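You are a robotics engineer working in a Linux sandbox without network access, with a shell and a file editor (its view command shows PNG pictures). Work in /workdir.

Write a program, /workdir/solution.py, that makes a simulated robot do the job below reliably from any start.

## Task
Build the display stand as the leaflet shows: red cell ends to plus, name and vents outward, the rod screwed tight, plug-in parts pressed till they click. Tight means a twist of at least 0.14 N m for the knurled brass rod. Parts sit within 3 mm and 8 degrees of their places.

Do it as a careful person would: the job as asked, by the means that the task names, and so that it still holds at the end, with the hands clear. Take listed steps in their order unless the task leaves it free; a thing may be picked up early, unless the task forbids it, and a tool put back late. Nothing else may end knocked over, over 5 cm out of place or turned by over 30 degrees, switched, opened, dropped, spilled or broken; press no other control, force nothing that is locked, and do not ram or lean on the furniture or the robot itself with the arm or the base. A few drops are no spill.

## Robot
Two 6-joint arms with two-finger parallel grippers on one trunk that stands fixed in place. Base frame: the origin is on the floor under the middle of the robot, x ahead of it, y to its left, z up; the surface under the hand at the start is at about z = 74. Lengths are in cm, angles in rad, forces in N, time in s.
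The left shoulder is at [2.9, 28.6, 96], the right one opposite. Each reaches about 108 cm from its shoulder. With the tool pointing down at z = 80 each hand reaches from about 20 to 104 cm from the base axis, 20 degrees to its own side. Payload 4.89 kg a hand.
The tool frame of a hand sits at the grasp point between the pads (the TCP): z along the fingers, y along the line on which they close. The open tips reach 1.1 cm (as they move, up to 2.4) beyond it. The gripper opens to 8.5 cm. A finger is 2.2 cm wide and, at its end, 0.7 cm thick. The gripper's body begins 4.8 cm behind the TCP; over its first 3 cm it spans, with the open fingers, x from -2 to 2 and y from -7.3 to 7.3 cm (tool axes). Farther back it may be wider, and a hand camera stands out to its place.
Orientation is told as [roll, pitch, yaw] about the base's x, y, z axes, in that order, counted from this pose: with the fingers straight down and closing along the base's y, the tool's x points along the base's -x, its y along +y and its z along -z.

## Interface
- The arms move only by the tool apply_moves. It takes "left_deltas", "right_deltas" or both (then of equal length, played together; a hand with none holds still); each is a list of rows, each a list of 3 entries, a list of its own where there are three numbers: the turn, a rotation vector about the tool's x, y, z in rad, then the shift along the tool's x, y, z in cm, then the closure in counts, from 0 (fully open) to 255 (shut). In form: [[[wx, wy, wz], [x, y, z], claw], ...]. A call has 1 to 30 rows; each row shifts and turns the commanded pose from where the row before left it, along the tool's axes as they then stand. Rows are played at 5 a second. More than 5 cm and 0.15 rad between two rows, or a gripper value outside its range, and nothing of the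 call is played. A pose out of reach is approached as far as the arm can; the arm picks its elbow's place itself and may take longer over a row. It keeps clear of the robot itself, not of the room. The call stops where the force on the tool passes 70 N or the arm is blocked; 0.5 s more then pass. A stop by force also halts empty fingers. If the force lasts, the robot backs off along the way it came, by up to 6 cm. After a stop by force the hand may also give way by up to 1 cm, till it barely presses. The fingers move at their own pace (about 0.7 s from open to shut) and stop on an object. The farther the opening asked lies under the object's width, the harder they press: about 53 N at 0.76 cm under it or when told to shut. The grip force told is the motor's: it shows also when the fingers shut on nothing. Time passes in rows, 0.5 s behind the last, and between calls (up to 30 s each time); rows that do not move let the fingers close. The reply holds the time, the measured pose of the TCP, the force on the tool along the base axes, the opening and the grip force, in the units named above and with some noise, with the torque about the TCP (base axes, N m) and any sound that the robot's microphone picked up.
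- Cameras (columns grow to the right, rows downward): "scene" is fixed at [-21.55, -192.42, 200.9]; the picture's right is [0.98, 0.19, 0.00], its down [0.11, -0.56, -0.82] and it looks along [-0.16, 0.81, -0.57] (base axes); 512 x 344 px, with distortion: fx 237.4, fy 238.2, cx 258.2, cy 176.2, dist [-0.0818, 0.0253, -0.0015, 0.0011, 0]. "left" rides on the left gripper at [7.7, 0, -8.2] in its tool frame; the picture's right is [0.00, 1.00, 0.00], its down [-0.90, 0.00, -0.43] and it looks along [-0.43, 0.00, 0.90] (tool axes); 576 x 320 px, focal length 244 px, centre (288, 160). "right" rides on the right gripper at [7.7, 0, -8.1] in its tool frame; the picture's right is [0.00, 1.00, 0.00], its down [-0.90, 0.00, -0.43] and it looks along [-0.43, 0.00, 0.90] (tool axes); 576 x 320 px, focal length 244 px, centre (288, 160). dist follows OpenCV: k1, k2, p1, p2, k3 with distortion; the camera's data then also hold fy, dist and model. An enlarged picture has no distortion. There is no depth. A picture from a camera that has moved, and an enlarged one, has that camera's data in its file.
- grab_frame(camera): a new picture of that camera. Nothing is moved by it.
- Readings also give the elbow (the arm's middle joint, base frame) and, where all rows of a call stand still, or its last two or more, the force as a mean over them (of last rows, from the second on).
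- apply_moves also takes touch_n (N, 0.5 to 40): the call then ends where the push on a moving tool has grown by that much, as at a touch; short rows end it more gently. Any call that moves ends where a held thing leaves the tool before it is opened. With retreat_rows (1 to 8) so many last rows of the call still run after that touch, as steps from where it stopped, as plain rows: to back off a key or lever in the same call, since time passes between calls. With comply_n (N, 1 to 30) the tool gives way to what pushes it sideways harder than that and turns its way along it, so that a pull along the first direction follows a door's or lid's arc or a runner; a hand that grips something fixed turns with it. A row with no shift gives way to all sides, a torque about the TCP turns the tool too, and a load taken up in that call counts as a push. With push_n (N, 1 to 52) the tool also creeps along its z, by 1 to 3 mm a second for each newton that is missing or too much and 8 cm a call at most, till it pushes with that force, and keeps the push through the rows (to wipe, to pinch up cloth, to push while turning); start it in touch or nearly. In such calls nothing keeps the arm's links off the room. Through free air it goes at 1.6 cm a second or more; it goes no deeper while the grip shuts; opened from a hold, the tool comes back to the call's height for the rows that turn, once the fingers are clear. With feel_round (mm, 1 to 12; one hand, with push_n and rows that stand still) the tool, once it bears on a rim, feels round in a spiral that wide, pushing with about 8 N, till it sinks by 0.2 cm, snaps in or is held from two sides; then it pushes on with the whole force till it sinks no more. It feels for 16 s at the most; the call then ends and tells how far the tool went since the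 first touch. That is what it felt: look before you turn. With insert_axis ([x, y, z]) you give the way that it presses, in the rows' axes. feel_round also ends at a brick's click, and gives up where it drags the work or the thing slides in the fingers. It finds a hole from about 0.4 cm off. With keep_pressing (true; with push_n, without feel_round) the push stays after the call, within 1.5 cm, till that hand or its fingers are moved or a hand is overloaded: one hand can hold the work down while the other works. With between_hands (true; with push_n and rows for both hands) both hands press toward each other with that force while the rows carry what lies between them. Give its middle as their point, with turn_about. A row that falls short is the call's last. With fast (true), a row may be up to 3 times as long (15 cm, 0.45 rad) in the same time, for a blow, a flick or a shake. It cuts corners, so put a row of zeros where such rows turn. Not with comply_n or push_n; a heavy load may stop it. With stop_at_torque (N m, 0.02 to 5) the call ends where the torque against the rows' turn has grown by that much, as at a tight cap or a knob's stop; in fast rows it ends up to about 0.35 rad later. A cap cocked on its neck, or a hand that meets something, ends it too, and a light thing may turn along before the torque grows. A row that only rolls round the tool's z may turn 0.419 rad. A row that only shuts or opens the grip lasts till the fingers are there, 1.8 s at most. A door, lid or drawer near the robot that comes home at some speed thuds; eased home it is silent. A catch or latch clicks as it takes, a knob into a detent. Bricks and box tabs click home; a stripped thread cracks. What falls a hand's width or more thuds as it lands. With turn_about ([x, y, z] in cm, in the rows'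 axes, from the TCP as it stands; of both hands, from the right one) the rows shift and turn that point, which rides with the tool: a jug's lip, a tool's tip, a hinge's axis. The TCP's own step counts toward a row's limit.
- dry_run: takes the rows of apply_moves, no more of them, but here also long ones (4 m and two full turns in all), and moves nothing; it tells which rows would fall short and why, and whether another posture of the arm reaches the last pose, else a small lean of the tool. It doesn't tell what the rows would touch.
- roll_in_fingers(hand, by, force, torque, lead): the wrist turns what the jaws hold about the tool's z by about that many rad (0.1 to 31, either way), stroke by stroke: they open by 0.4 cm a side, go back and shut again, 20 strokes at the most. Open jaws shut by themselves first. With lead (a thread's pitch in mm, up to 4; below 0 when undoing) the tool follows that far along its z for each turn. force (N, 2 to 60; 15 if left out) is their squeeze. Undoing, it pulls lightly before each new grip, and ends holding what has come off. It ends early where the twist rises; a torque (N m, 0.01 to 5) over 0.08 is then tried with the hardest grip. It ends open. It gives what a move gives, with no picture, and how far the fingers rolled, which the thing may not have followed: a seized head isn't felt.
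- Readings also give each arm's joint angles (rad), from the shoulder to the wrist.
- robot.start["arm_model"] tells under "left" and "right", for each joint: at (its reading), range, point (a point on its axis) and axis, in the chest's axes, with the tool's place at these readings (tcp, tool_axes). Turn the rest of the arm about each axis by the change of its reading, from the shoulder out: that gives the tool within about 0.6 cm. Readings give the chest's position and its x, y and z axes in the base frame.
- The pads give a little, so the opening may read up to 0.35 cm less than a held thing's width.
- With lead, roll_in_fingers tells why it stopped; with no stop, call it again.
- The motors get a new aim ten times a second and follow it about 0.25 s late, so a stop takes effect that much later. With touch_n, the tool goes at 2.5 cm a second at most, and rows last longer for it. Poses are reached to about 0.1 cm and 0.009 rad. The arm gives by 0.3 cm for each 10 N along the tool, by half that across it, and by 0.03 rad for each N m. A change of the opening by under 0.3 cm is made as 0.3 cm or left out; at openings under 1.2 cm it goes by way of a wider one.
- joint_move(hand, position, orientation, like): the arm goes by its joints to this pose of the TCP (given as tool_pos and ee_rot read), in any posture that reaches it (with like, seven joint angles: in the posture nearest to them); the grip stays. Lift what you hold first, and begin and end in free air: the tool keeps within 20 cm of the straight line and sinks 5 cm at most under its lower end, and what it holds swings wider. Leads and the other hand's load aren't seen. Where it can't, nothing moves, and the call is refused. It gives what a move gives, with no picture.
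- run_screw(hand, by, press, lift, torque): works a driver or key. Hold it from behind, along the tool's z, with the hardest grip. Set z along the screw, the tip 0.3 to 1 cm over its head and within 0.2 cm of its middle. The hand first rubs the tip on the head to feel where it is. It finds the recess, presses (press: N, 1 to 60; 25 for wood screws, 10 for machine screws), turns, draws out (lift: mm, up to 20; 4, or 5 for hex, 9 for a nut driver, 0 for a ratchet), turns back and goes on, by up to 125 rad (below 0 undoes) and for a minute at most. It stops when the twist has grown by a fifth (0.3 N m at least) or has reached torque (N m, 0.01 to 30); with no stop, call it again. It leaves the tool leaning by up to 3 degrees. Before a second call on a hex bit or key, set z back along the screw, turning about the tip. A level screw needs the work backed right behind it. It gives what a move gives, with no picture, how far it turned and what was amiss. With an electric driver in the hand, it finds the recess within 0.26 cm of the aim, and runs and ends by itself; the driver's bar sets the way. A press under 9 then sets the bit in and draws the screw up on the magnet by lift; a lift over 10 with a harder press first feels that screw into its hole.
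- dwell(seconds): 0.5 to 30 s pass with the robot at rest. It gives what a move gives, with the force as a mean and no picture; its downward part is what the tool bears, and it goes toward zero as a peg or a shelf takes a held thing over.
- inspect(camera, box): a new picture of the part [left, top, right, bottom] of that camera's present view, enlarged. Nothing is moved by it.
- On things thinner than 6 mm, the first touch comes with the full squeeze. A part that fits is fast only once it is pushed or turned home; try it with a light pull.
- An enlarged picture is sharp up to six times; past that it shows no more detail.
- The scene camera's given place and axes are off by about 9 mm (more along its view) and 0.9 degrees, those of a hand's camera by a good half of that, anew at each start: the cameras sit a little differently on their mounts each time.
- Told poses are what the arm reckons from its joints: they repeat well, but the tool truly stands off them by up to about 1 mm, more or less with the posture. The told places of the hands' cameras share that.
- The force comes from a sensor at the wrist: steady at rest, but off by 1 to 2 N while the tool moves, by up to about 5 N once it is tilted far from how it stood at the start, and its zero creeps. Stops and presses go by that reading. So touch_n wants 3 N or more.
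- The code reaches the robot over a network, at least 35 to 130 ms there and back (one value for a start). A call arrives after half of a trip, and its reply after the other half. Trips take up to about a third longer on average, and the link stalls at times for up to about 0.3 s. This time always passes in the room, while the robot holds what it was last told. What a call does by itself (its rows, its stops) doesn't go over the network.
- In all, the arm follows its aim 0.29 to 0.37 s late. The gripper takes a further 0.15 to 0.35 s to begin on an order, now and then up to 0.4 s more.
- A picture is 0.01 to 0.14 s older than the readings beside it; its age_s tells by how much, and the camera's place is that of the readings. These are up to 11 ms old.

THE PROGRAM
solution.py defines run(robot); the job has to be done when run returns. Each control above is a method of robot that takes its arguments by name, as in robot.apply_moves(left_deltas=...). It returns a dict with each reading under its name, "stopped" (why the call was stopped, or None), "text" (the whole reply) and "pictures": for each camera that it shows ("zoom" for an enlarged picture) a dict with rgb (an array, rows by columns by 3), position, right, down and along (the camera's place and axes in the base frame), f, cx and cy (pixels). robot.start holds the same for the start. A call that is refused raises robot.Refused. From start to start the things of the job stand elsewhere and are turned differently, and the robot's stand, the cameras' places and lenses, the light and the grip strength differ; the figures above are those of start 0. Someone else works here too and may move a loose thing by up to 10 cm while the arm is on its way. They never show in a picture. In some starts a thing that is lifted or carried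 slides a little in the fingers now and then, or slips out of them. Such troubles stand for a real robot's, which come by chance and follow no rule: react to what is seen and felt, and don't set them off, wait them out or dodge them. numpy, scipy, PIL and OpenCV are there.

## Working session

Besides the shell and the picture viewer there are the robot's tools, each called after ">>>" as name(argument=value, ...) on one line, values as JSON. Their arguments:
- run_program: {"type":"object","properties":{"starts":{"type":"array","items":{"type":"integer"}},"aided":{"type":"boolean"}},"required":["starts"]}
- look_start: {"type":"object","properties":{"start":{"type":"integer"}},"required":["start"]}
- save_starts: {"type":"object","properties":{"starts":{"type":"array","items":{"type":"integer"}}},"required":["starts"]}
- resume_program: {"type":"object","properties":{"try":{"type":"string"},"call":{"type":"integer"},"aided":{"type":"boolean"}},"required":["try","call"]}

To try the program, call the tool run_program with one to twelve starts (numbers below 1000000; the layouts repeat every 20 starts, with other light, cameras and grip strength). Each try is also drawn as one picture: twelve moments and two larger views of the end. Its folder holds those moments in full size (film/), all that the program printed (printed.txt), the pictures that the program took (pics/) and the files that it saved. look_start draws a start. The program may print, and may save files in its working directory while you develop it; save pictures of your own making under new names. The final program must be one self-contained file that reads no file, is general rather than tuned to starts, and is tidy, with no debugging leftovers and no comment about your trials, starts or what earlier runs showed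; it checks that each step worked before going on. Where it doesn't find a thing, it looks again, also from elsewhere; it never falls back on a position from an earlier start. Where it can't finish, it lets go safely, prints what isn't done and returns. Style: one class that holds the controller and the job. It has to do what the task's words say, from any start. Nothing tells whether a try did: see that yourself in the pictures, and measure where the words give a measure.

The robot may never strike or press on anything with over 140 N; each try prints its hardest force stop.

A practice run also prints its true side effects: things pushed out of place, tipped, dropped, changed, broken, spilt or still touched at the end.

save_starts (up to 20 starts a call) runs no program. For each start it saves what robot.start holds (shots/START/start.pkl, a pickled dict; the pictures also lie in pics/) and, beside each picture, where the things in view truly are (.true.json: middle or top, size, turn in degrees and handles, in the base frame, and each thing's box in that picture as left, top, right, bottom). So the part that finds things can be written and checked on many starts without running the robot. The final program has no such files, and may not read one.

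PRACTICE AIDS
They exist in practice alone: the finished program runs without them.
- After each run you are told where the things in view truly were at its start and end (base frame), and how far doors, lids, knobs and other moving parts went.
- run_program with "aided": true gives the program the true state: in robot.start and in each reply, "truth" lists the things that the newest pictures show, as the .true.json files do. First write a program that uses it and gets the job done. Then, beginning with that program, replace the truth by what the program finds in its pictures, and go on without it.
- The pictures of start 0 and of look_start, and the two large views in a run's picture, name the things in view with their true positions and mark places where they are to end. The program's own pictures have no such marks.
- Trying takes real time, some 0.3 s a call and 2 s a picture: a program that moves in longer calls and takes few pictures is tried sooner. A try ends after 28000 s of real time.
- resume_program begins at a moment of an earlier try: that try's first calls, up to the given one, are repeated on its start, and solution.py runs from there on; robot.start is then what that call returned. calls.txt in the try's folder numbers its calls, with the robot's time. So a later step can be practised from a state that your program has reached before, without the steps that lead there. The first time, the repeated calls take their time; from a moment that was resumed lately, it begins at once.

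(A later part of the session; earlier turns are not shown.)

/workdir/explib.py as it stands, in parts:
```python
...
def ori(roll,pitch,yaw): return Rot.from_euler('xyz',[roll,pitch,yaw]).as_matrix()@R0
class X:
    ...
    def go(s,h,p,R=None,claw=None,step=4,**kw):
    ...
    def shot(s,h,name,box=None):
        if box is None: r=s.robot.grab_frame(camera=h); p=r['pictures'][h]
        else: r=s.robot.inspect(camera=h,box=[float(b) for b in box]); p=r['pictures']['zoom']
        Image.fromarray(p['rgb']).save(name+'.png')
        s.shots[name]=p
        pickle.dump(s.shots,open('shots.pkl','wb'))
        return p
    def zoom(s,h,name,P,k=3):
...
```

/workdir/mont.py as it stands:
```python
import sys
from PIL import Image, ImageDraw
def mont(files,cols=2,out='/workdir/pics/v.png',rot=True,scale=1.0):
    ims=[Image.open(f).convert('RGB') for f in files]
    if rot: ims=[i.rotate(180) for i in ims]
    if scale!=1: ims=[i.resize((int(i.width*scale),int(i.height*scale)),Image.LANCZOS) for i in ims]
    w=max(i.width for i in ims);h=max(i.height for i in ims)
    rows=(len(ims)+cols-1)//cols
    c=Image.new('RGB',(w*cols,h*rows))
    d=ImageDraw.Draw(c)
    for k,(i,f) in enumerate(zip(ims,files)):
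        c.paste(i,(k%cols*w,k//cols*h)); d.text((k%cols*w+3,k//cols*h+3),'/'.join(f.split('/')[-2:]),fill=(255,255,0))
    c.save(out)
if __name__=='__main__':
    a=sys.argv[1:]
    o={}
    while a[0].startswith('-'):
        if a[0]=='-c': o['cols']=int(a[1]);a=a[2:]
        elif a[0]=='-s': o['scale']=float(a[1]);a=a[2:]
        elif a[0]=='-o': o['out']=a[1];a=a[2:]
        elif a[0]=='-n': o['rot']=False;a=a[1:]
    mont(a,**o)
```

View /workdir/pics/v.png

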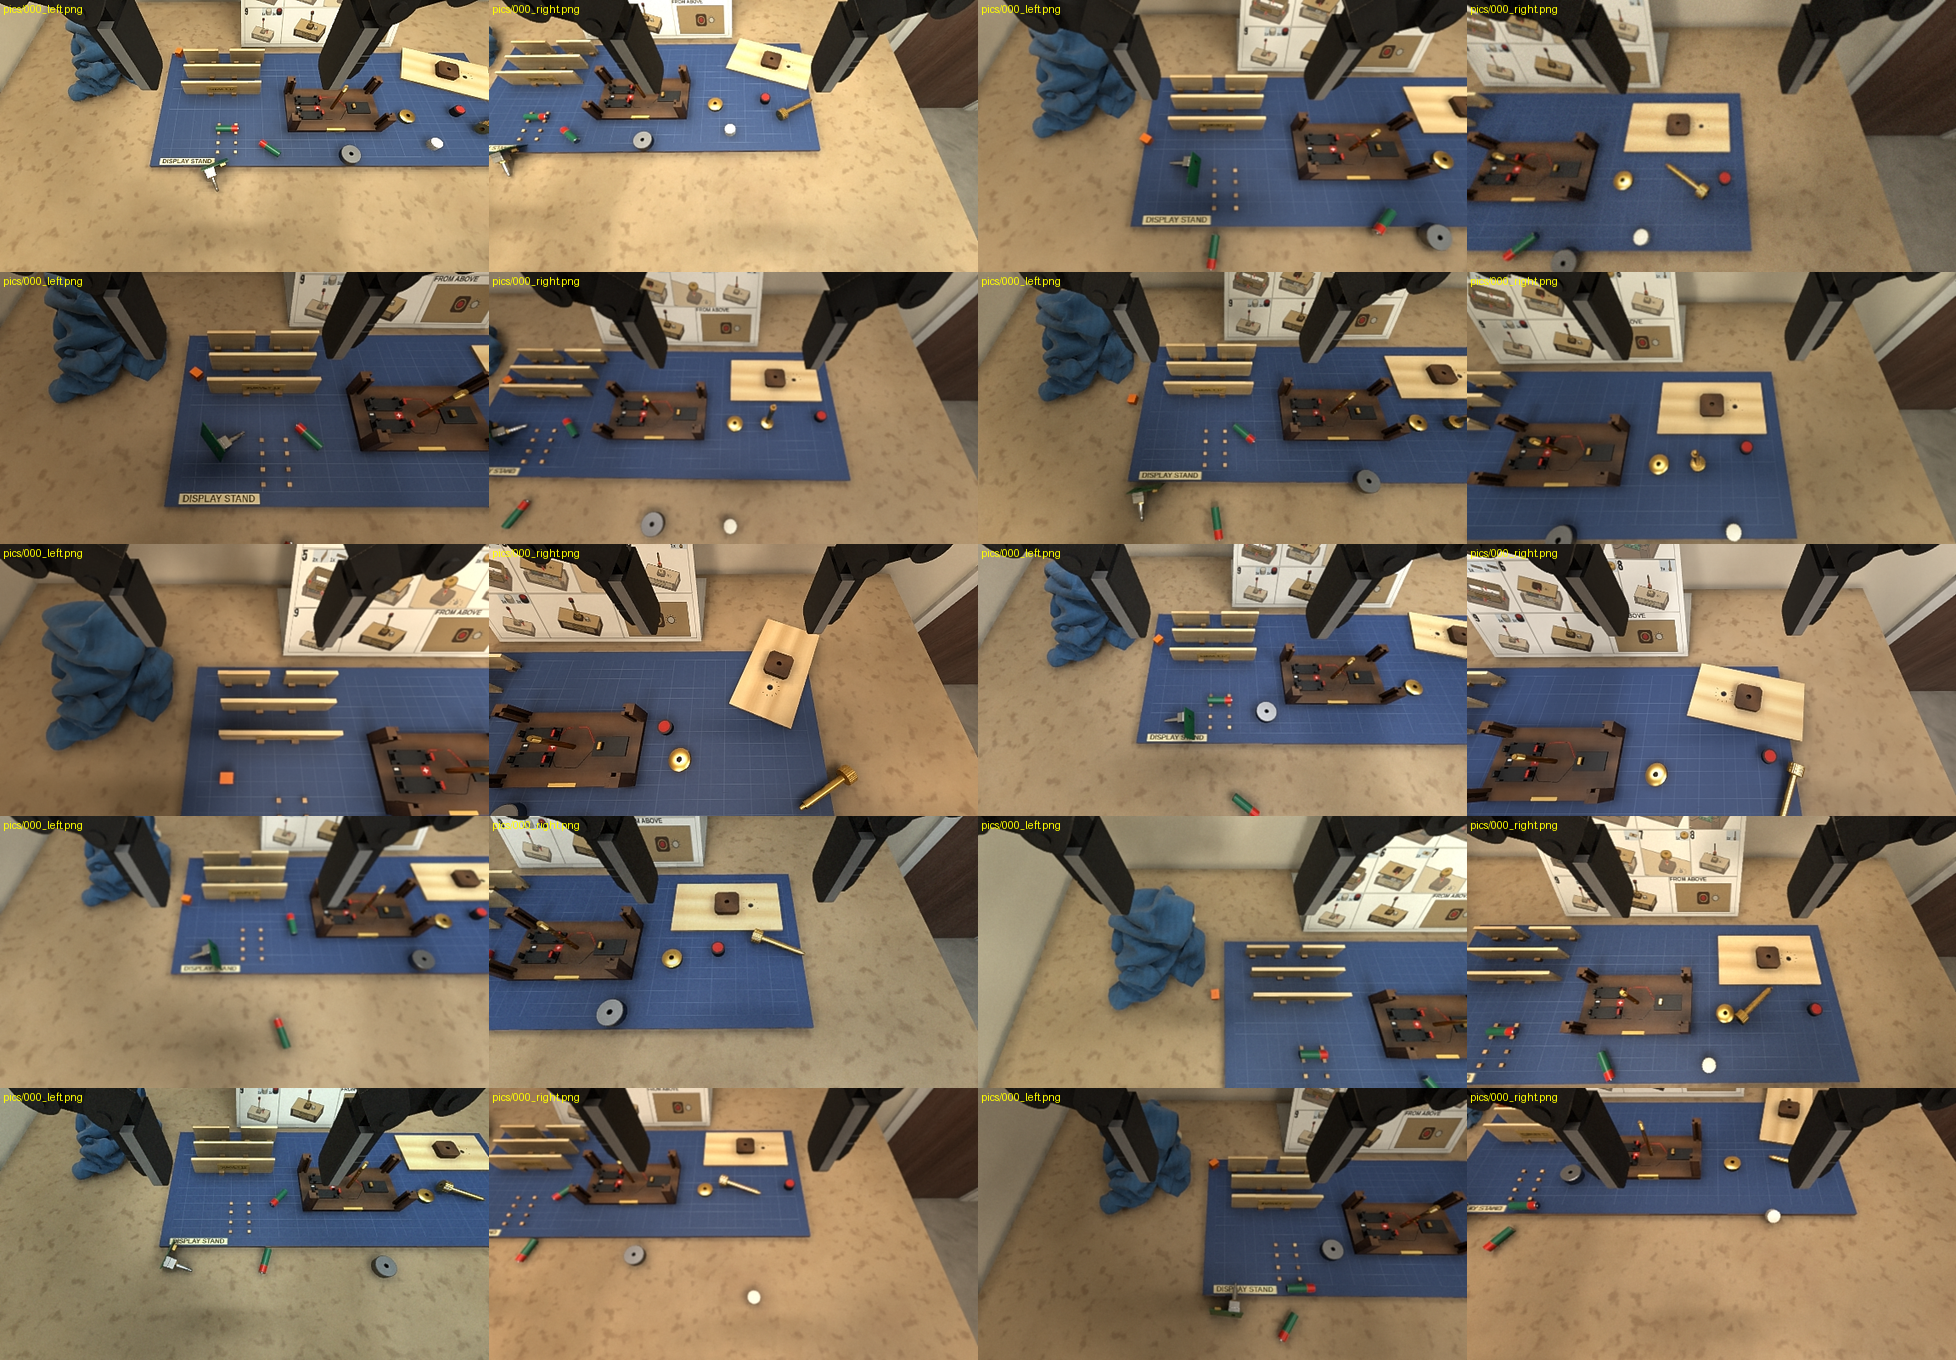

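View /workdir/pics/v2.png

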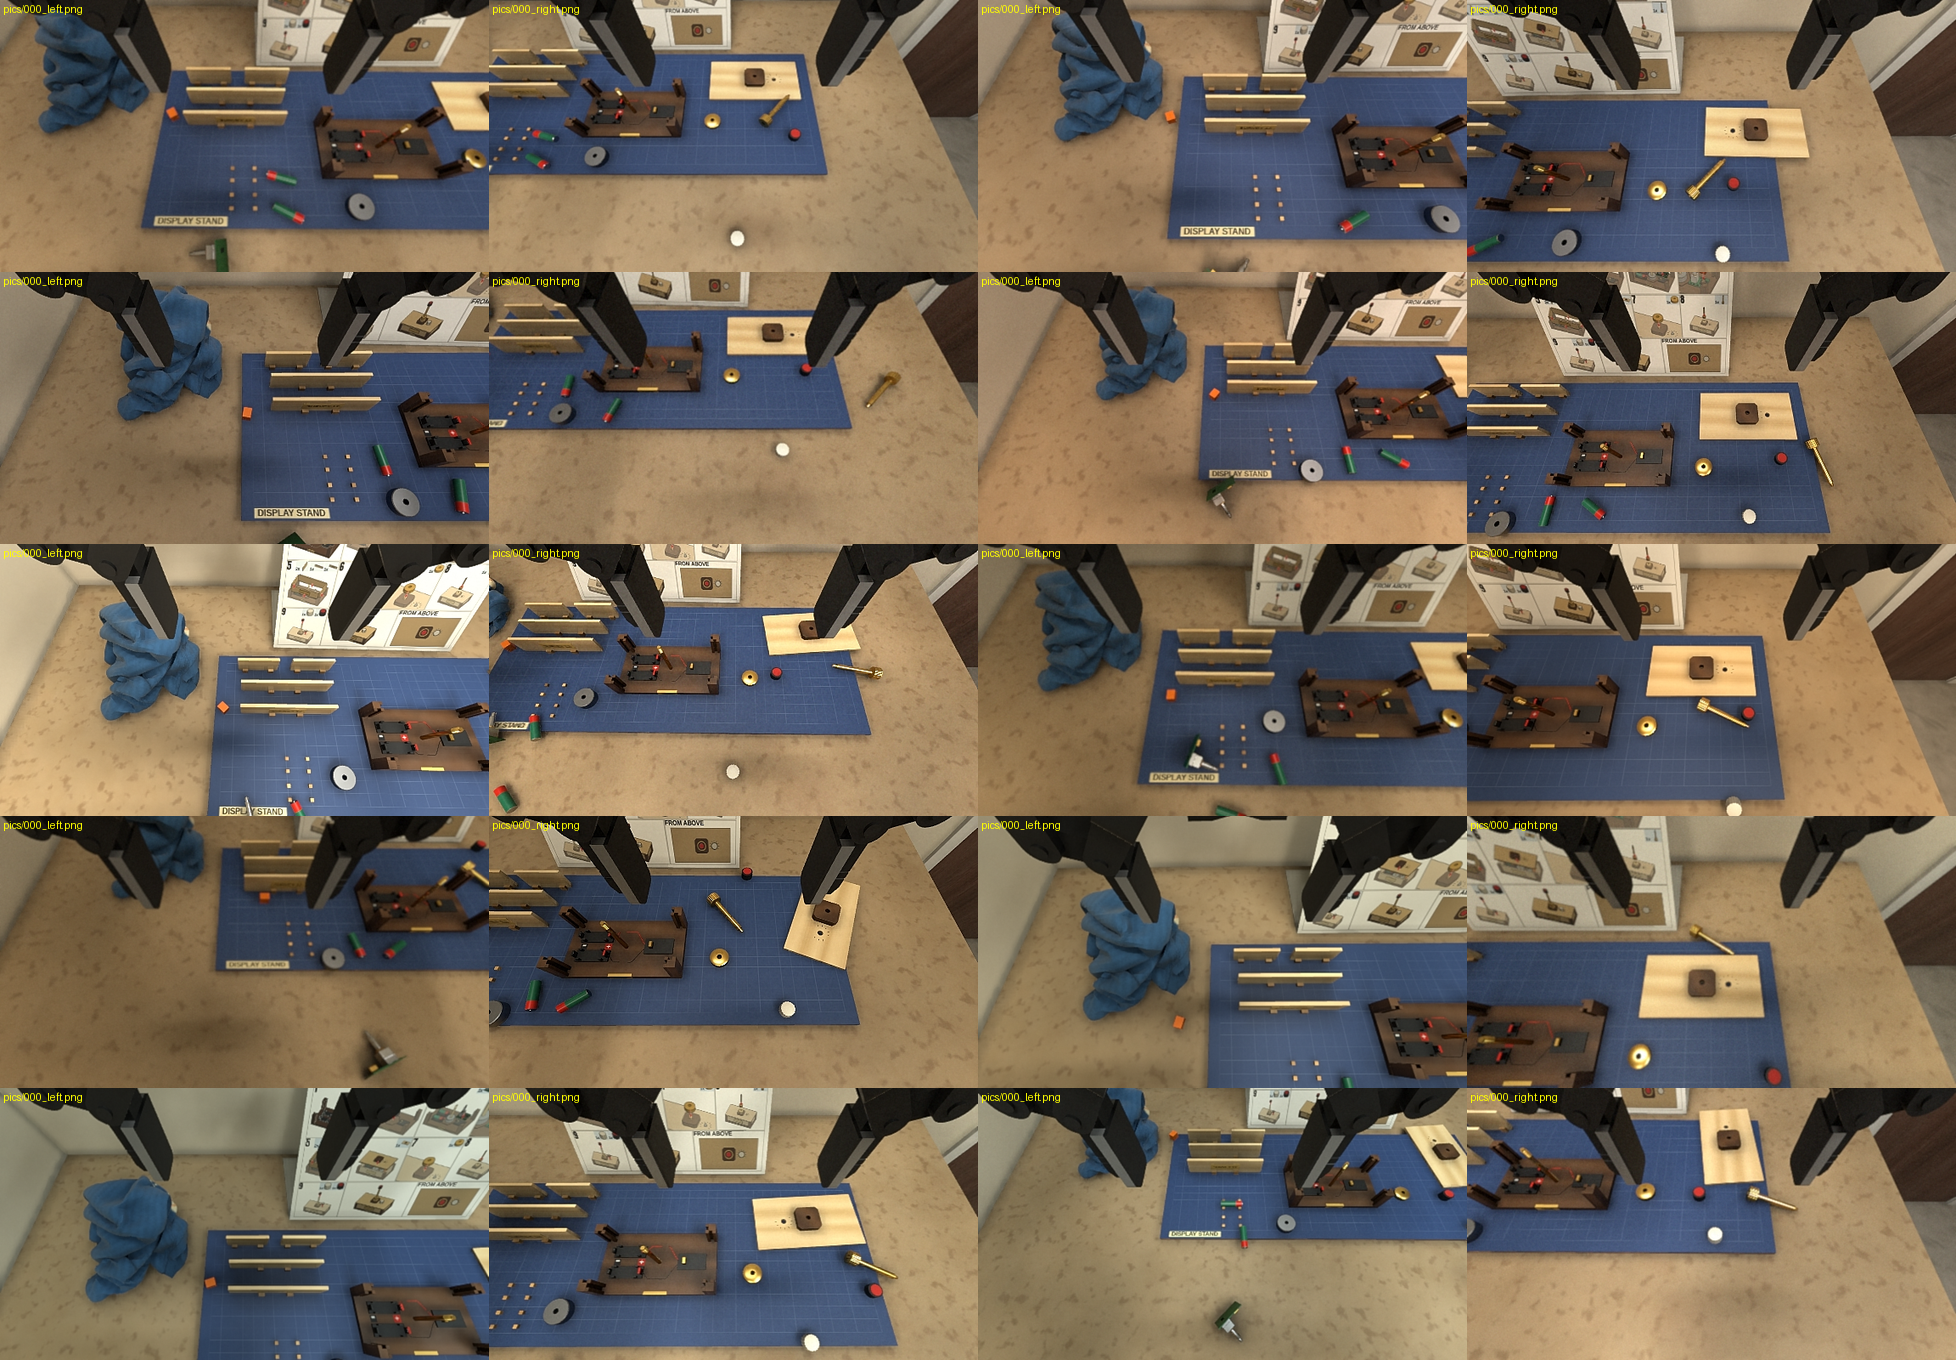

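```bash
cd /workdir; cat > main2.py <<'E'
def run(robot):
    x=X(robot)
    h='left'
    def mv(rows,**kw):
        r=robot.apply_moves(left_deltas=rows,**kw); x.r=r
        print(r['time'],r['left_tool_pos'],r['left_ee_rot'],r['left_force'],r['left_width'],r['left_gripper_force'],r['stopped'])
        return r
    x.go('left',[45,10,90.],ori(0,0,0))
    print('zero moves')
    for i in range(3): mv([[[0,0,0],[0,0,0],0]])
    print('dwell'); r=robot.dwell(seconds=2); print(r['text'])
    print('small x')
    for i in range(5): mv([[[0,0,0],[0.03,0,0],0]])
    for i in range(5): mv([[[0,0,0],[-0.03,0,0],0]])
    print('small y')
    for i in range(4): mv([[[0,0,0],[0,0.05,0],0]])
    for i in range(4): mv([[[0,0,0],[0,-0.05,0],0]])
    print('small rot')
    for i in range(4): mv([[[0.003,0,0.003],[0,0,0],0]])
    for i in range(4): mv([[[-0.003,0,-0.003],[0,0,0],0]])
    print('order')
    mv([[[0,0,0.15],[4,0,0],0]])
    x.go('left',[45,10,80.],ori(0,0,0))
    for c in [0,40,80,120,160,200,220,235,255]:
        mv([[[0,0,0],[0,0,0],c]])
        x.shot('left',f'fing{c}')
        r=mv([[[0,0,0],[0,0,.25],c]]*25,touch_n=4)
        if c==0: print(r['text'])
        mv([[[0,0,0],[0,0,0],c]]*3)
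        x.claw['left']=c
        x.go('left',[45,10,78.],ori(0,0,0))
    x.go('left',[45,15,105.],ori(0,0,0),claw=0)
    # look at the right gripper
    x.go('right',[55,-12,100.],ori(0,0,0))
    x.go('left',[55,15,104.],ori(0,0,0))
    x.go('left',[55,12,108.],ori(0,-1.126,-1.571))
    for c in [0,128,255]:
        x.go('right',[55,-12,100.],ori(0,0,0),claw=c);x.go('right',[55,-12,100.],ori(0,0,0),claw=c)
        x.shot('left',f'grip_side{c}'); x.zoom('left',f'grip_sidez{c}',[55,-12,105.],2)
        print(x.r['text'])
    x.go('right',[55,-12,100.],ori(0,0,1.571))
    for c in [0,128,255]:
        x.go('right',[55,-12,100.],ori(0,0,1.571),claw=c);x.go('right',[55,-12,100.],ori(0,0,1.571),claw=c)
        x.shot('left',f'grip_front{c}'); x.zoom('left',f'grip_frontz{c}',[55,-12,103.],2)
        print(x.r['text'])
E
cat explib.py main2.py > solution.py
```

```text
(no output)
```

>>> run_program(starts=[0])

```text
start 0: the program ran to its end; ended at 117 s after 107 calls; force stops 0; side effects: none; picture: runs/005_start0/film.png
truly, at the start (base frame, cm): ballast weight middle [60.6, -4.8, 75.7], turned -97.0 degrees; name panel middle [77.0, 22.5, 77.1], turned -90.0 degrees; vent panel middle [82.0, 22.5, 77.1], turned -90.0 degrees; end panel middle [87.0, 28.0, 77.1], turned -90.0 degrees; end panel middle [87.0, 16.5, 77.1], turned -90.0 degrees; stand lid middle [83.1, -34.2, 75.8], turned -110.0 degrees; brass flange middle [70.0, -20.0, 75.4], turned -90.0 degrees; green cell middle [62.2, 11.8, 75.6], turned 53.0 degrees; green cell middle [66.9, 21.0, 75.6], turned -90.0 degrees; dimmer board middle [56.2, 22.3, 75.5], turned -68.0 degrees; orange relay middle [89.9, 34.7, 75.7], turned -15.0 degrees; knurled brass rod middle [68.8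, -38.8, 75.8], turned 4.0 degrees; padded rod head middle [71.2, -31.8, 75.8], turned -154.0 degrees; dimmer knob middle [63.1, -23.5, 75.7], turned 113.0 degrees; stand floor middle [72.0, -3.0, 79.4], turned -90.0 degrees
truly, at the end (base frame, cm): ballast weight middle [60.6, -4.8, 75.7], turned -97.0 degrees; name panel middle [77.0, 22.5, 77.1], turned -90.0 degrees; vent panel middle [82.0, 22.5, 77.1], turned -90.0 degrees; end panel middle [87.0, 28.0, 77.1], turned -90.0 degrees; end panel middle [87.0, 16.5, 77.1], turned -90.0 degrees; stand lid middle [83.1, -34.2, 75.8], turned -110.0 degrees; brass flange middle [70.0, -20.0, 75.4], turned -90.0 degrees; green cell middle [62.2, 11.8, 75.6], turned 53.0 degrees; dimmer board middle [56.2, 22.3, 75.5], turned -68.0 degrees; knurled brass rod middle [68.8, -38.8, 75.8], turned 4.0 degrees; padded rod head middle [71.2, -31.8, 75.8], turned -154.0 degrees; dimmer knob middle [63.1, -23.5, 75.7], turned 113.0 degrees; stand floor middle [72.0, -3.0, 79.4], turned -90.0 degrees; blue project board middle [74.5, -3.0, 74.9], turned -90.0 degrees
, -0.09]
left_width: 8.53
left_gripper_force: 0.1
left_joint angles: [-0.108, 0.068, 0.0, 1.977, 1.845, 0.457, -1.803]
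left_elbow: [9.01, 41.61, 138.4]
right_tool_pos: [55.11, -12.04, 100.01]
right_ee_rot: [-0.007, -0.001, 1.57]
right_force: [-0.2, 0.2, -0.4]
right_wrist_torque: [-0.04, -0.02, 0.0]
right_width: 8.53
right_gripper_force: 0.1
right_joint angles: [0.312, 0.211, 0.0, 1.709, 1.927, 1.571, -1.257]
right_elbow: [14.29, -38.57, 137.58]
right joints allow a turn about the tool's z of: [4.189, -1.745]
chest position: [0.01, -0.0, 96.01]
chest axes: [[1.0, 0.0, 0.0], [0.0, 1.0, 0.0], [0.0, 0.0, 1.0]]
go right [ 55. -12. 100.] [54.99, -11.93, 100.0] [0.002, 0.0, 1.571] [0.3, 0.6, -0.4] 4.25 None
go right [ 55. -12. 100.] [55.0, -12.03, 100.03] [0.002, 0.0, 1.571] [0.6, 0.3, -0.2] 4.25 None
time: 114.1
left_tool_pos: [54.93, 11.95, 108.01]
left_ee_rot: [0.016, -1.124, -1.58]
left_force: [0.7, 2.3, 4.0]
left_wrist_torque: [0.45, -0.02, -0.08]
left_width: 8.53
left_gripper_force: 0.0
left_joint angles: [-0.108, 0.068, 0.0, 1.977, 1.845, 0.457, -1.803]
left_elbow: [9.01, 41.61, 138.4]
right_tool_pos: [55.0, -12.03, 100.03]
right_ee_rot: [0.002, 0.0, 1.571]
right_force: [0.6, 0.3, -0.2]
right_wrist_torque: [-0.05, 0.1, 0.0]
right_width: 4.25
right_gripper_force: 0.0
right_joint angles: [0.312, 0.213, 0.0, 1.703, 1.915, 1.569, -1.257]
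right_elbow: [14.4, -38.59, 137.49]
right joints allow a turn about the tool's z of: [4.189, -1.745]
chest position: [0.01, -0.0, 96.01]
chest axes: [[1.0, 0.0, 0.0], [0.0, 1.0, 0.0], [0.0, 0.0, 1.0]]
go right [ 55. -12. 100.] [54.99, -12.05, 99.9] [0.002, 0.0, 1.571] [0.3, 0.2, -0.2] 0.0 None
go right [ 55. -12. 100.] [54.96, -11.93, 100.02] [0.002, 0.0, 1.571] [0.5, -0.1, -0.5] 0.0 None
time: 116.9
left_tool_pos: [54.93, 11.95, 108.01]
left_ee_rot: [0.016, -1.124, -1.58]
left_force: [0.5, 2.6, 3.8]
left_wrist_torque: [0.4, -0.03, -0.06]
left_width: 8.53
left_gripper_force: 0.0
left_joint angles: [-0.108, 0.068, 0.0, 1.977, 1.845, 0.457, -1.803]
left_elbow: [9.01, 41.61, 138.4]
right_tool_pos: [54.96, -11.93, 100.02]
right_ee_rot: [0.002, 0.0, 1.571]
right_force: [0.5, -0.1, -0.5]
right_wrist_torque: [0.01, 0.08, 0.0]
right_width: 0.0
right_gripper_force: 41.7
right_joint angles: [0.314, 0.215, 0.0, 1.702, 1.915, 1.571, -1.255]
right_elbow: [14.39, -38.51, 137.5]
right joints allow a turn about the tool's z of: [4.189, -1.745]
chest position: [0.01, -0.0, 96.01]
chest axes: [[1.0, 0.0, 0.0], [0.0, 1.0, 0.0], [0.0, 0.0, 1.0]]
```

```bash
cd /workdir; d=$(ls -d runs/* | tail -1); head -120 $d/printed.txt; python3 mont.py -c 3 $d/grip_{side0,sidez0,sidez255,front0,frontz0,frontz128,frontz255}.png $d/fing{120,255}.png
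```

```text
go left [45. 10. 90.] [44.97, 9.96, 89.97] [0.0, -0.002, 0.0] [0.2, 0.2, 0.1] 8.53 None
zero moves
2.8 [44.97, 9.99, 89.99] [0.0, 0.0, 0.0] [0.0, 0.2, 0.2] 8.53 0.1 None
3.7 [44.97, 9.99, 89.99] [0.0, 0.0, 0.0] [0.0, 0.1, 0.5] 8.53 0.0 None
4.6 [44.97, 9.99, 89.99] [0.0, 0.0, 0.0] [0.2, 0.2, 0.2] 8.53 0.1 None
dwell
time: 7.1
left_tool_pos: [44.97, 9.99, 89.99]
left_ee_rot: [0.0, 0.0, 0.0]
left_force: [0.2, 0.0, 0.4]
left_mean force: [0.09, 0.18, 0.27]
left_wrist_torque: [0.02, 0.03, 0.02]
left_width: 8.53
left_gripper_force: 0.0
left_joint angles: [0.419, 0.175, 0.0, 2.046, 2.22, 1.571, 0.419]
left_elbow: [12.39, 38.39, 137.89]
right_tool_pos: [50.39, -24.6, 108.54]
right_ee_rot: [0.0, 0.0, 0.0]
right_force: [0.2, -0.4, -0.1]
right_mean force: [0.16, -0.28, -0.05]
right_wrist_torque: [0.06, 0.03, 0.0]
right_width: 8.53
right_gripper_force: 0.0
right_joint angles: [0.089, -0.072, 0.0, 1.787, 1.716, 1.571, 0.089]
right_elbow: [2.91, -41.59, 138.41]
chest position: [0.01, -0.0, 96.01]
chest axes: [[1.0, 0.0, 0.0], [0.0, 1.0, 0.0], [0.0, 0.0, 1.0]]
small x
8.0 [44.97, 9.99, 89.99] [0.0, 0.0, 0.0] [0.0, 0.3, 0.0] 8.53 0.0 None
8.9 [44.97, 9.99, 89.99] [0.0, 0.0, 0.0] [0.1, 0.1, 0.2] 8.53 0.1 None
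9.8 [44.86, 9.96, 89.99] [0.0, 0.0, 0.0] [0.0, 0.3, 0.3] 8.53 0.0 None
10.7 [44.87, 9.96, 89.99] [0.0, 0.0, 0.0] [0.3, 0.1, 0.1] 8.53 0.0 None
11.6 [44.87, 9.96, 89.99] [0.0, 0.0, 0.0] [0.1, 0.4, 0.1] 8.53 0.1 None
12.7 [44.87, 9.96, 89.99] [0.0, 0.0, 0.0] [-0.1, 0.2, 0.0] 8.53 0.0 None
13.6 [44.87, 9.96, 89.99] [0.0, 0.0, 0.0] [0.3, 0.3, 0.2] 8.53 0.0 None
14.5 [44.87, 9.96, 89.99] [0.0, 0.0, 0.0] [0.2, 0.2, 0.2] 8.53 0.1 None
15.3 [44.99, 9.98, 90.0] [0.0, 0.0, 0.0] [0.3, 0.0, -0.1] 8.53 0.1 None
16.2 [44.98, 9.97, 90.0] [0.0, 0.0, 0.0] [0.1, 0.5, 0.1] 8.53 0.0 None
small y
17.3 [44.99, 9.97, 90.0] [0.0, 0.0, 0.0] [0.2, -0.2, -0.2] 8.53 0.1 None
18.2 [44.96, 10.08, 90.01] [0.0, 0.0, 0.0] [0.2, 0.3, -0.6] 8.53 0.1 None
19.1 [44.96, 10.08, 90.01] [0.0, 0.0, 0.0] [0.2, 0.5, -0.1] 8.53 0.1 None
20.0 [44.95, 10.19, 90.0] [0.0, 0.0, 0.0] [0.2, -0.1, -0.1] 8.53 0.0 None
20.9 [44.95, 10.19, 90.01] [0.0, 0.0, 0.0] [-0.1, -0.1, 0.1] 8.53 0.1 None
21.8 [44.96, 10.05, 90.0] [0.0, 0.0, 0.0] [-0.1, 0.0, -0.3] 8.53 0.2 None
22.7 [44.96, 10.06, 90.0] [0.0, 0.0, 0.0] [-0.1, 0.2, -0.2] 8.53 0.2 None
23.6 [44.96, 9.97, 90.01] [0.0, 0.0, 0.0] [0.2, 0.0, 0.0] 8.53 0.1 None
small rot
24.4 [44.97, 9.98, 90.01] [0.0, 0.0, 0.0] [0.0, 0.1, 0.0] 8.53 0.0 None
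25.3 [44.97, 9.99, 90.01] [-0.009, -0.002, -0.009] [-0.2, 0.6, 0.5] 8.53 0.1 None
26.2 [44.96, 9.98, 90.01] [-0.007, -0.002, -0.007] [0.0, 0.1, 0.2] 8.53 0.1 None
27.1 [44.96, 9.98, 90.01] [-0.007, -0.002, -0.007] [0.0, 0.0, 0.1] 8.53 0.0 None
28.0 [44.96, 9.98, 90.01] [-0.007, -0.002, -0.007] [-0.1, 0.1, 0.3] 8.53 0.0 None
28.9 [44.96, 9.98, 90.01] [-0.007, -0.002, -0.007] [0.1, 0.1, 0.3] 8.53 0.1 None
29.8 [44.96, 9.98, 90.01] [-0.007, -0.002, -0.007] [0.1, 0.1, 0.0] 8.53 0.0 None
30.7 [44.96, 9.97, 90.01] [0.002, 0.0, 0.002] [-0.4, -0.1, 0.1] 8.53 0.1 None
order
31.6 [41.0, 9.98, 89.96] [0.002, 0.0, -0.15] [0.4, -0.1, 0.1] 8.53 0.1 None
go left [45. 10. 80.] [44.97, 9.95, 80.05] [0.0, 0.0, 0.0] [-0.3, 0.1, 0.3] 8.53 None
33.8 [44.95, 9.95, 80.06] [0.0, -0.002, 0.0] [-0.5, 0.0, 0.2] 8.53 0.0 None
39.0 [44.96, 9.95, 75.1] [0.0, 0.0, 0.0] [0.1, -0.4, 0.9] 8.53 0.1 stopped in row 22 (left hand): the force on the tool changed by as much as was asked; the commanded pose now lies on the row's line, as far along as the tool got
time: 39.0
left_tool_pos: [44.96, 9.95, 75.1]
left_ee_rot: [0.0, 0.0, 0.0]
left_force: [0.1, -0.4, 0.9]
left_wrist_torque: [0.07, -0.03, -0.01]
left_width: 8.53
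left_gripper_force: 0.1
left_joint angles: [0.419, 0.483, 0.0, 2.155, 2.639, 1.571, 0.419]
left_elbow: [23.69, 33.3, 133.6]
right_tool_pos: [50.4, -24.6, 108.54]
right_ee_rot: [0.0, 0.0, 0.0]
right_force: [0.3, 0.0, -0.5]
right_wrist_torque: [-0.01, 0.03, 0.0]
right_width: 8.53
right_gripper_force: 0.1
right_joint angles: [0.089, -0.072, 0.0, 1.787, 1.716, 1.571, 0.089]
right_elbow: [2.91, -41.59, 138.41]
left joints allow a turn about the tool's z of: [3.491, -2.618]
chest position: [0.01, -0.0, 96.01]
chest axes: [[1.0, 0.0, 0.0], [0.0, 1.0, 0.0], [0.0, 0.0, 1.0]]
stopped in row 22 (left hand): the force on the tool changed by as much as was asked; the commanded pose now lies on the row's line, as far along as the tool got
40.3 [44.96, 9.94, 75.1] [0.0, 0.0, 0.0] [-0.6, 0.1, 0.8] 8.53 0.1 None
go left [45. 10. 78.] [45.05, 10.06, 78.02] [0.0, -0.002, 0.0] [0.0, -0.3, -0.3] 8.53 None
42.5 [45.04, 10.03, 78.03] [0.0, -0.002, 0.0] [-0.1, 0.2, -0.3] 7.24 0.1 None
45.6 [45.03, 10.04, 75.55] [0.0, 0.0, 0.0] [0.6, -0.3, 0.9] 7.24 0.5 stopped in row 12 (left hand): the force on the tool changed by as much as was asked; the commanded pose now lies on the row's line, as far along as the tool got
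46.9 [45.03, 10.04, 75.55] [0.0, -0.002, 0.0] [0.1, 0.0, 0.6] 7.24 0.2 None
go left [45. 10. 78.] [44.95, 10.0, 78.04] [0.0, -0.002, 0.0] [0.1, -0.1, -0.3] 7.24 None
49.0 [44.95, 9.99, 78.05] [0.0, -0.002, 0.0] [0.1, -0.2, -0.3] 5.85 0.0 None
51.9 [44.96, 10.0, 75.95] [0.0, -0.002, 0.0] [-0.2, -0.2, 0.5] 5.85 0.0 stopped in row 11 (left hand): the force on the tool changed by as much as was asked; the commanded pose now lies on the row's line, as far along as the tool got
53.2 [44.96, 10.0, 75.95] [0.0, -0.002, 0.0] [-0.2, 0.0, 0.7] 5.85 0.1 None
go left [45. 10. 78.] [45.07, 10.01, 77.99] [-0.004, 0.005, 0.0] [-0.1, 0.1, -0.1] 5.85 None
55.4 [45.06, 10.0, 78.0] [-0.004, 0.005, 0.0] [-0.1, -0.3, -0.1] 4.52 0.1 None
58.0 [45.1, 9.98, 76.22] [-0.002, 0.005, 0.0] [0.0, -0.2, 0.5] 4.52 0.0 stopped in row 9 (left hand): the force on the tool changed by as much as was asked; the commanded pose now lies on the row's line, as far along as the tool got
59.3 [45.11, 9.98, 76.22] [-0.002, 0.005, 0.0] [-0.1, -0.1, 0.3] 4.52 0.1 None
go left [45. 10. 78.] [44.93, 10.03, 77.96] [-0.002, -0.003, 0.0] [0.2, 0.0, -0.3] 4.52 None
61.5 [44.95, 10.02, 77.96] [-0.002, -0.003, 0.0] [-0.1, 0.2, -0.2] 3.13 0.2 None
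64.0 [44.9, 10.04, 76.38] [0.0, -0.003, 0.0] [0.0, -0.1, 1.0] 3.13 0.0 stopped in row 9 (left hand): the force on the tool changed by as much as was asked; the commanded pose now lies on the row's line, as far along as the tool got
65.3 [44.9, 10.03, 76.38] [0.0, -0.003, 0.0] [-0.7, 0.0, 0.4] 3.13 0.1 None
go left [45. 10. 78.] [45.02, 9.96, 77.93] [-0.002, -0.003, 0.0] [-0.3, 0.2, -0.4] 3.13 None
67.5 [45.03, 9.96, 77.93] [-0.003, 0.005, 0.0] [-0.1, -0.3, -0.1] 1.84 0.1 None
69.9 [45.03, 9.99, 76.43] [-0.002, 0.005, 0.0] [0.3, 0.1, 0.1] 1.84 0.0 stopped in row 8 (left hand): the force on the tool changed by as much as was asked; the commanded pose now lies on the row's line, as far along as the tool got
71.2 [45.03, 9.99, 76.43] [-0.003, 0.005, 0.0] [0.0, -0.3, 0.5] 1.84 0.1 None
go left [45. 10. 78.] [45.03, 10.01, 78.01] [-0.002, -0.005, 0.0] [-0.2, -0.2, -0.3] 1.84 None
73.2 [44.93, 9.98, 78.01] [-0.002, -0.004, 0.0] [0.1, 0.0, -0.3] 1.12 0.1 None
75.6 [44.98, 9.99, 76.44] [-0.002, -0.004, 0.0] [0.3, -0.1, 1.2] 1.12 0.0 stopped in row 9 (left hand): the force on the tool changed by as much as was asked; the commanded pose now lies on the row's line, as far along as the tool got
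76.9 [44.97, 9.99, 76.44] [-0.002, -0.004, 0.0] [-0.4, -0.3, 0.4] 1.12 0.1 None
go left [45. 10. 78.] [45.07, 10.02, 78.02] [0.007, -0.003, 0.0] [-0.1, -0.1, -0.4] 1.12 None
79.1 [44.98, 10.01, 78.01] [0.007, -0.002, 0.0] [0.1, -0.2, -0.1] 0.68 0.0 None
81.5 [45.0, 9.99, 76.46] [0.007, -0.002, 0.0] [0.1, 0.1, 1.3] 0.68 0.0 stopped in row 8 (left hand): the force on the tool changed by as much as was asked; the commanded pose now lies on the row's line, as far along as the tool got
82.8 [45.0, 9.99, 76.46] [0.007, -0.002, 0.0] [0.0, -0.2, 0.3] 0.68 0.0 None
go left [45. 10. 78.] [44.97, 10.0, 77.95] [-0.003, 0.003, 0.0] [0.0, 0.0, -0.2] 0.68 None
84.8 [44.99, 10.01, 78.05] [-0.003, 0.005, 0.0] [0.0, 0.0, -0.3] 0.0 42.4 None
87.2 [44.98, 9.98, 76.42] [-0.003, 0.003, 0.0] [0.0, -0.3, 1.0] 0.0 42.5 stopped in row 8 (left hand): the force on the tool changed by as much as was asked; the commanded pose now lies on the row's line, as far along as the tool got
88.5 [44.98, 9.98, 76.42] [-0.003, 0.005, 0.0] [0.4, 0.0, 0.3] 0.0 42.3 None
go left [45. 10. 78.] [45.07, 10.03, 77.98] [-0.001, -0.005, 0.0] [-0.6, 0.1, -0.2] 0.0 None
go left [ 45.  15. 105.] [45.01, 14.94, 105.0] [-0.001, 0.0, -0.002] [-0.2, -0.4, -0.1] 8.53 None
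go right [ 55. -12. 100.] [54.94, -12.0, 99.9] [-0.004, 0.002, 0.0] [0.2, -0.2, -0.5] 8.53 None
go left [ 55.  15. 104.] [55.07, 15.08, 104.03] [0.0, 0.005, -0.002] [-0.5, 0.3, 0.2] 8.53 None
go left [ 55.  12. 108.] [54.92, 11.95, 108.02] [0.019, -1.126, -1.581] [0.9, 2.7, 3.6] 8.53 None
```

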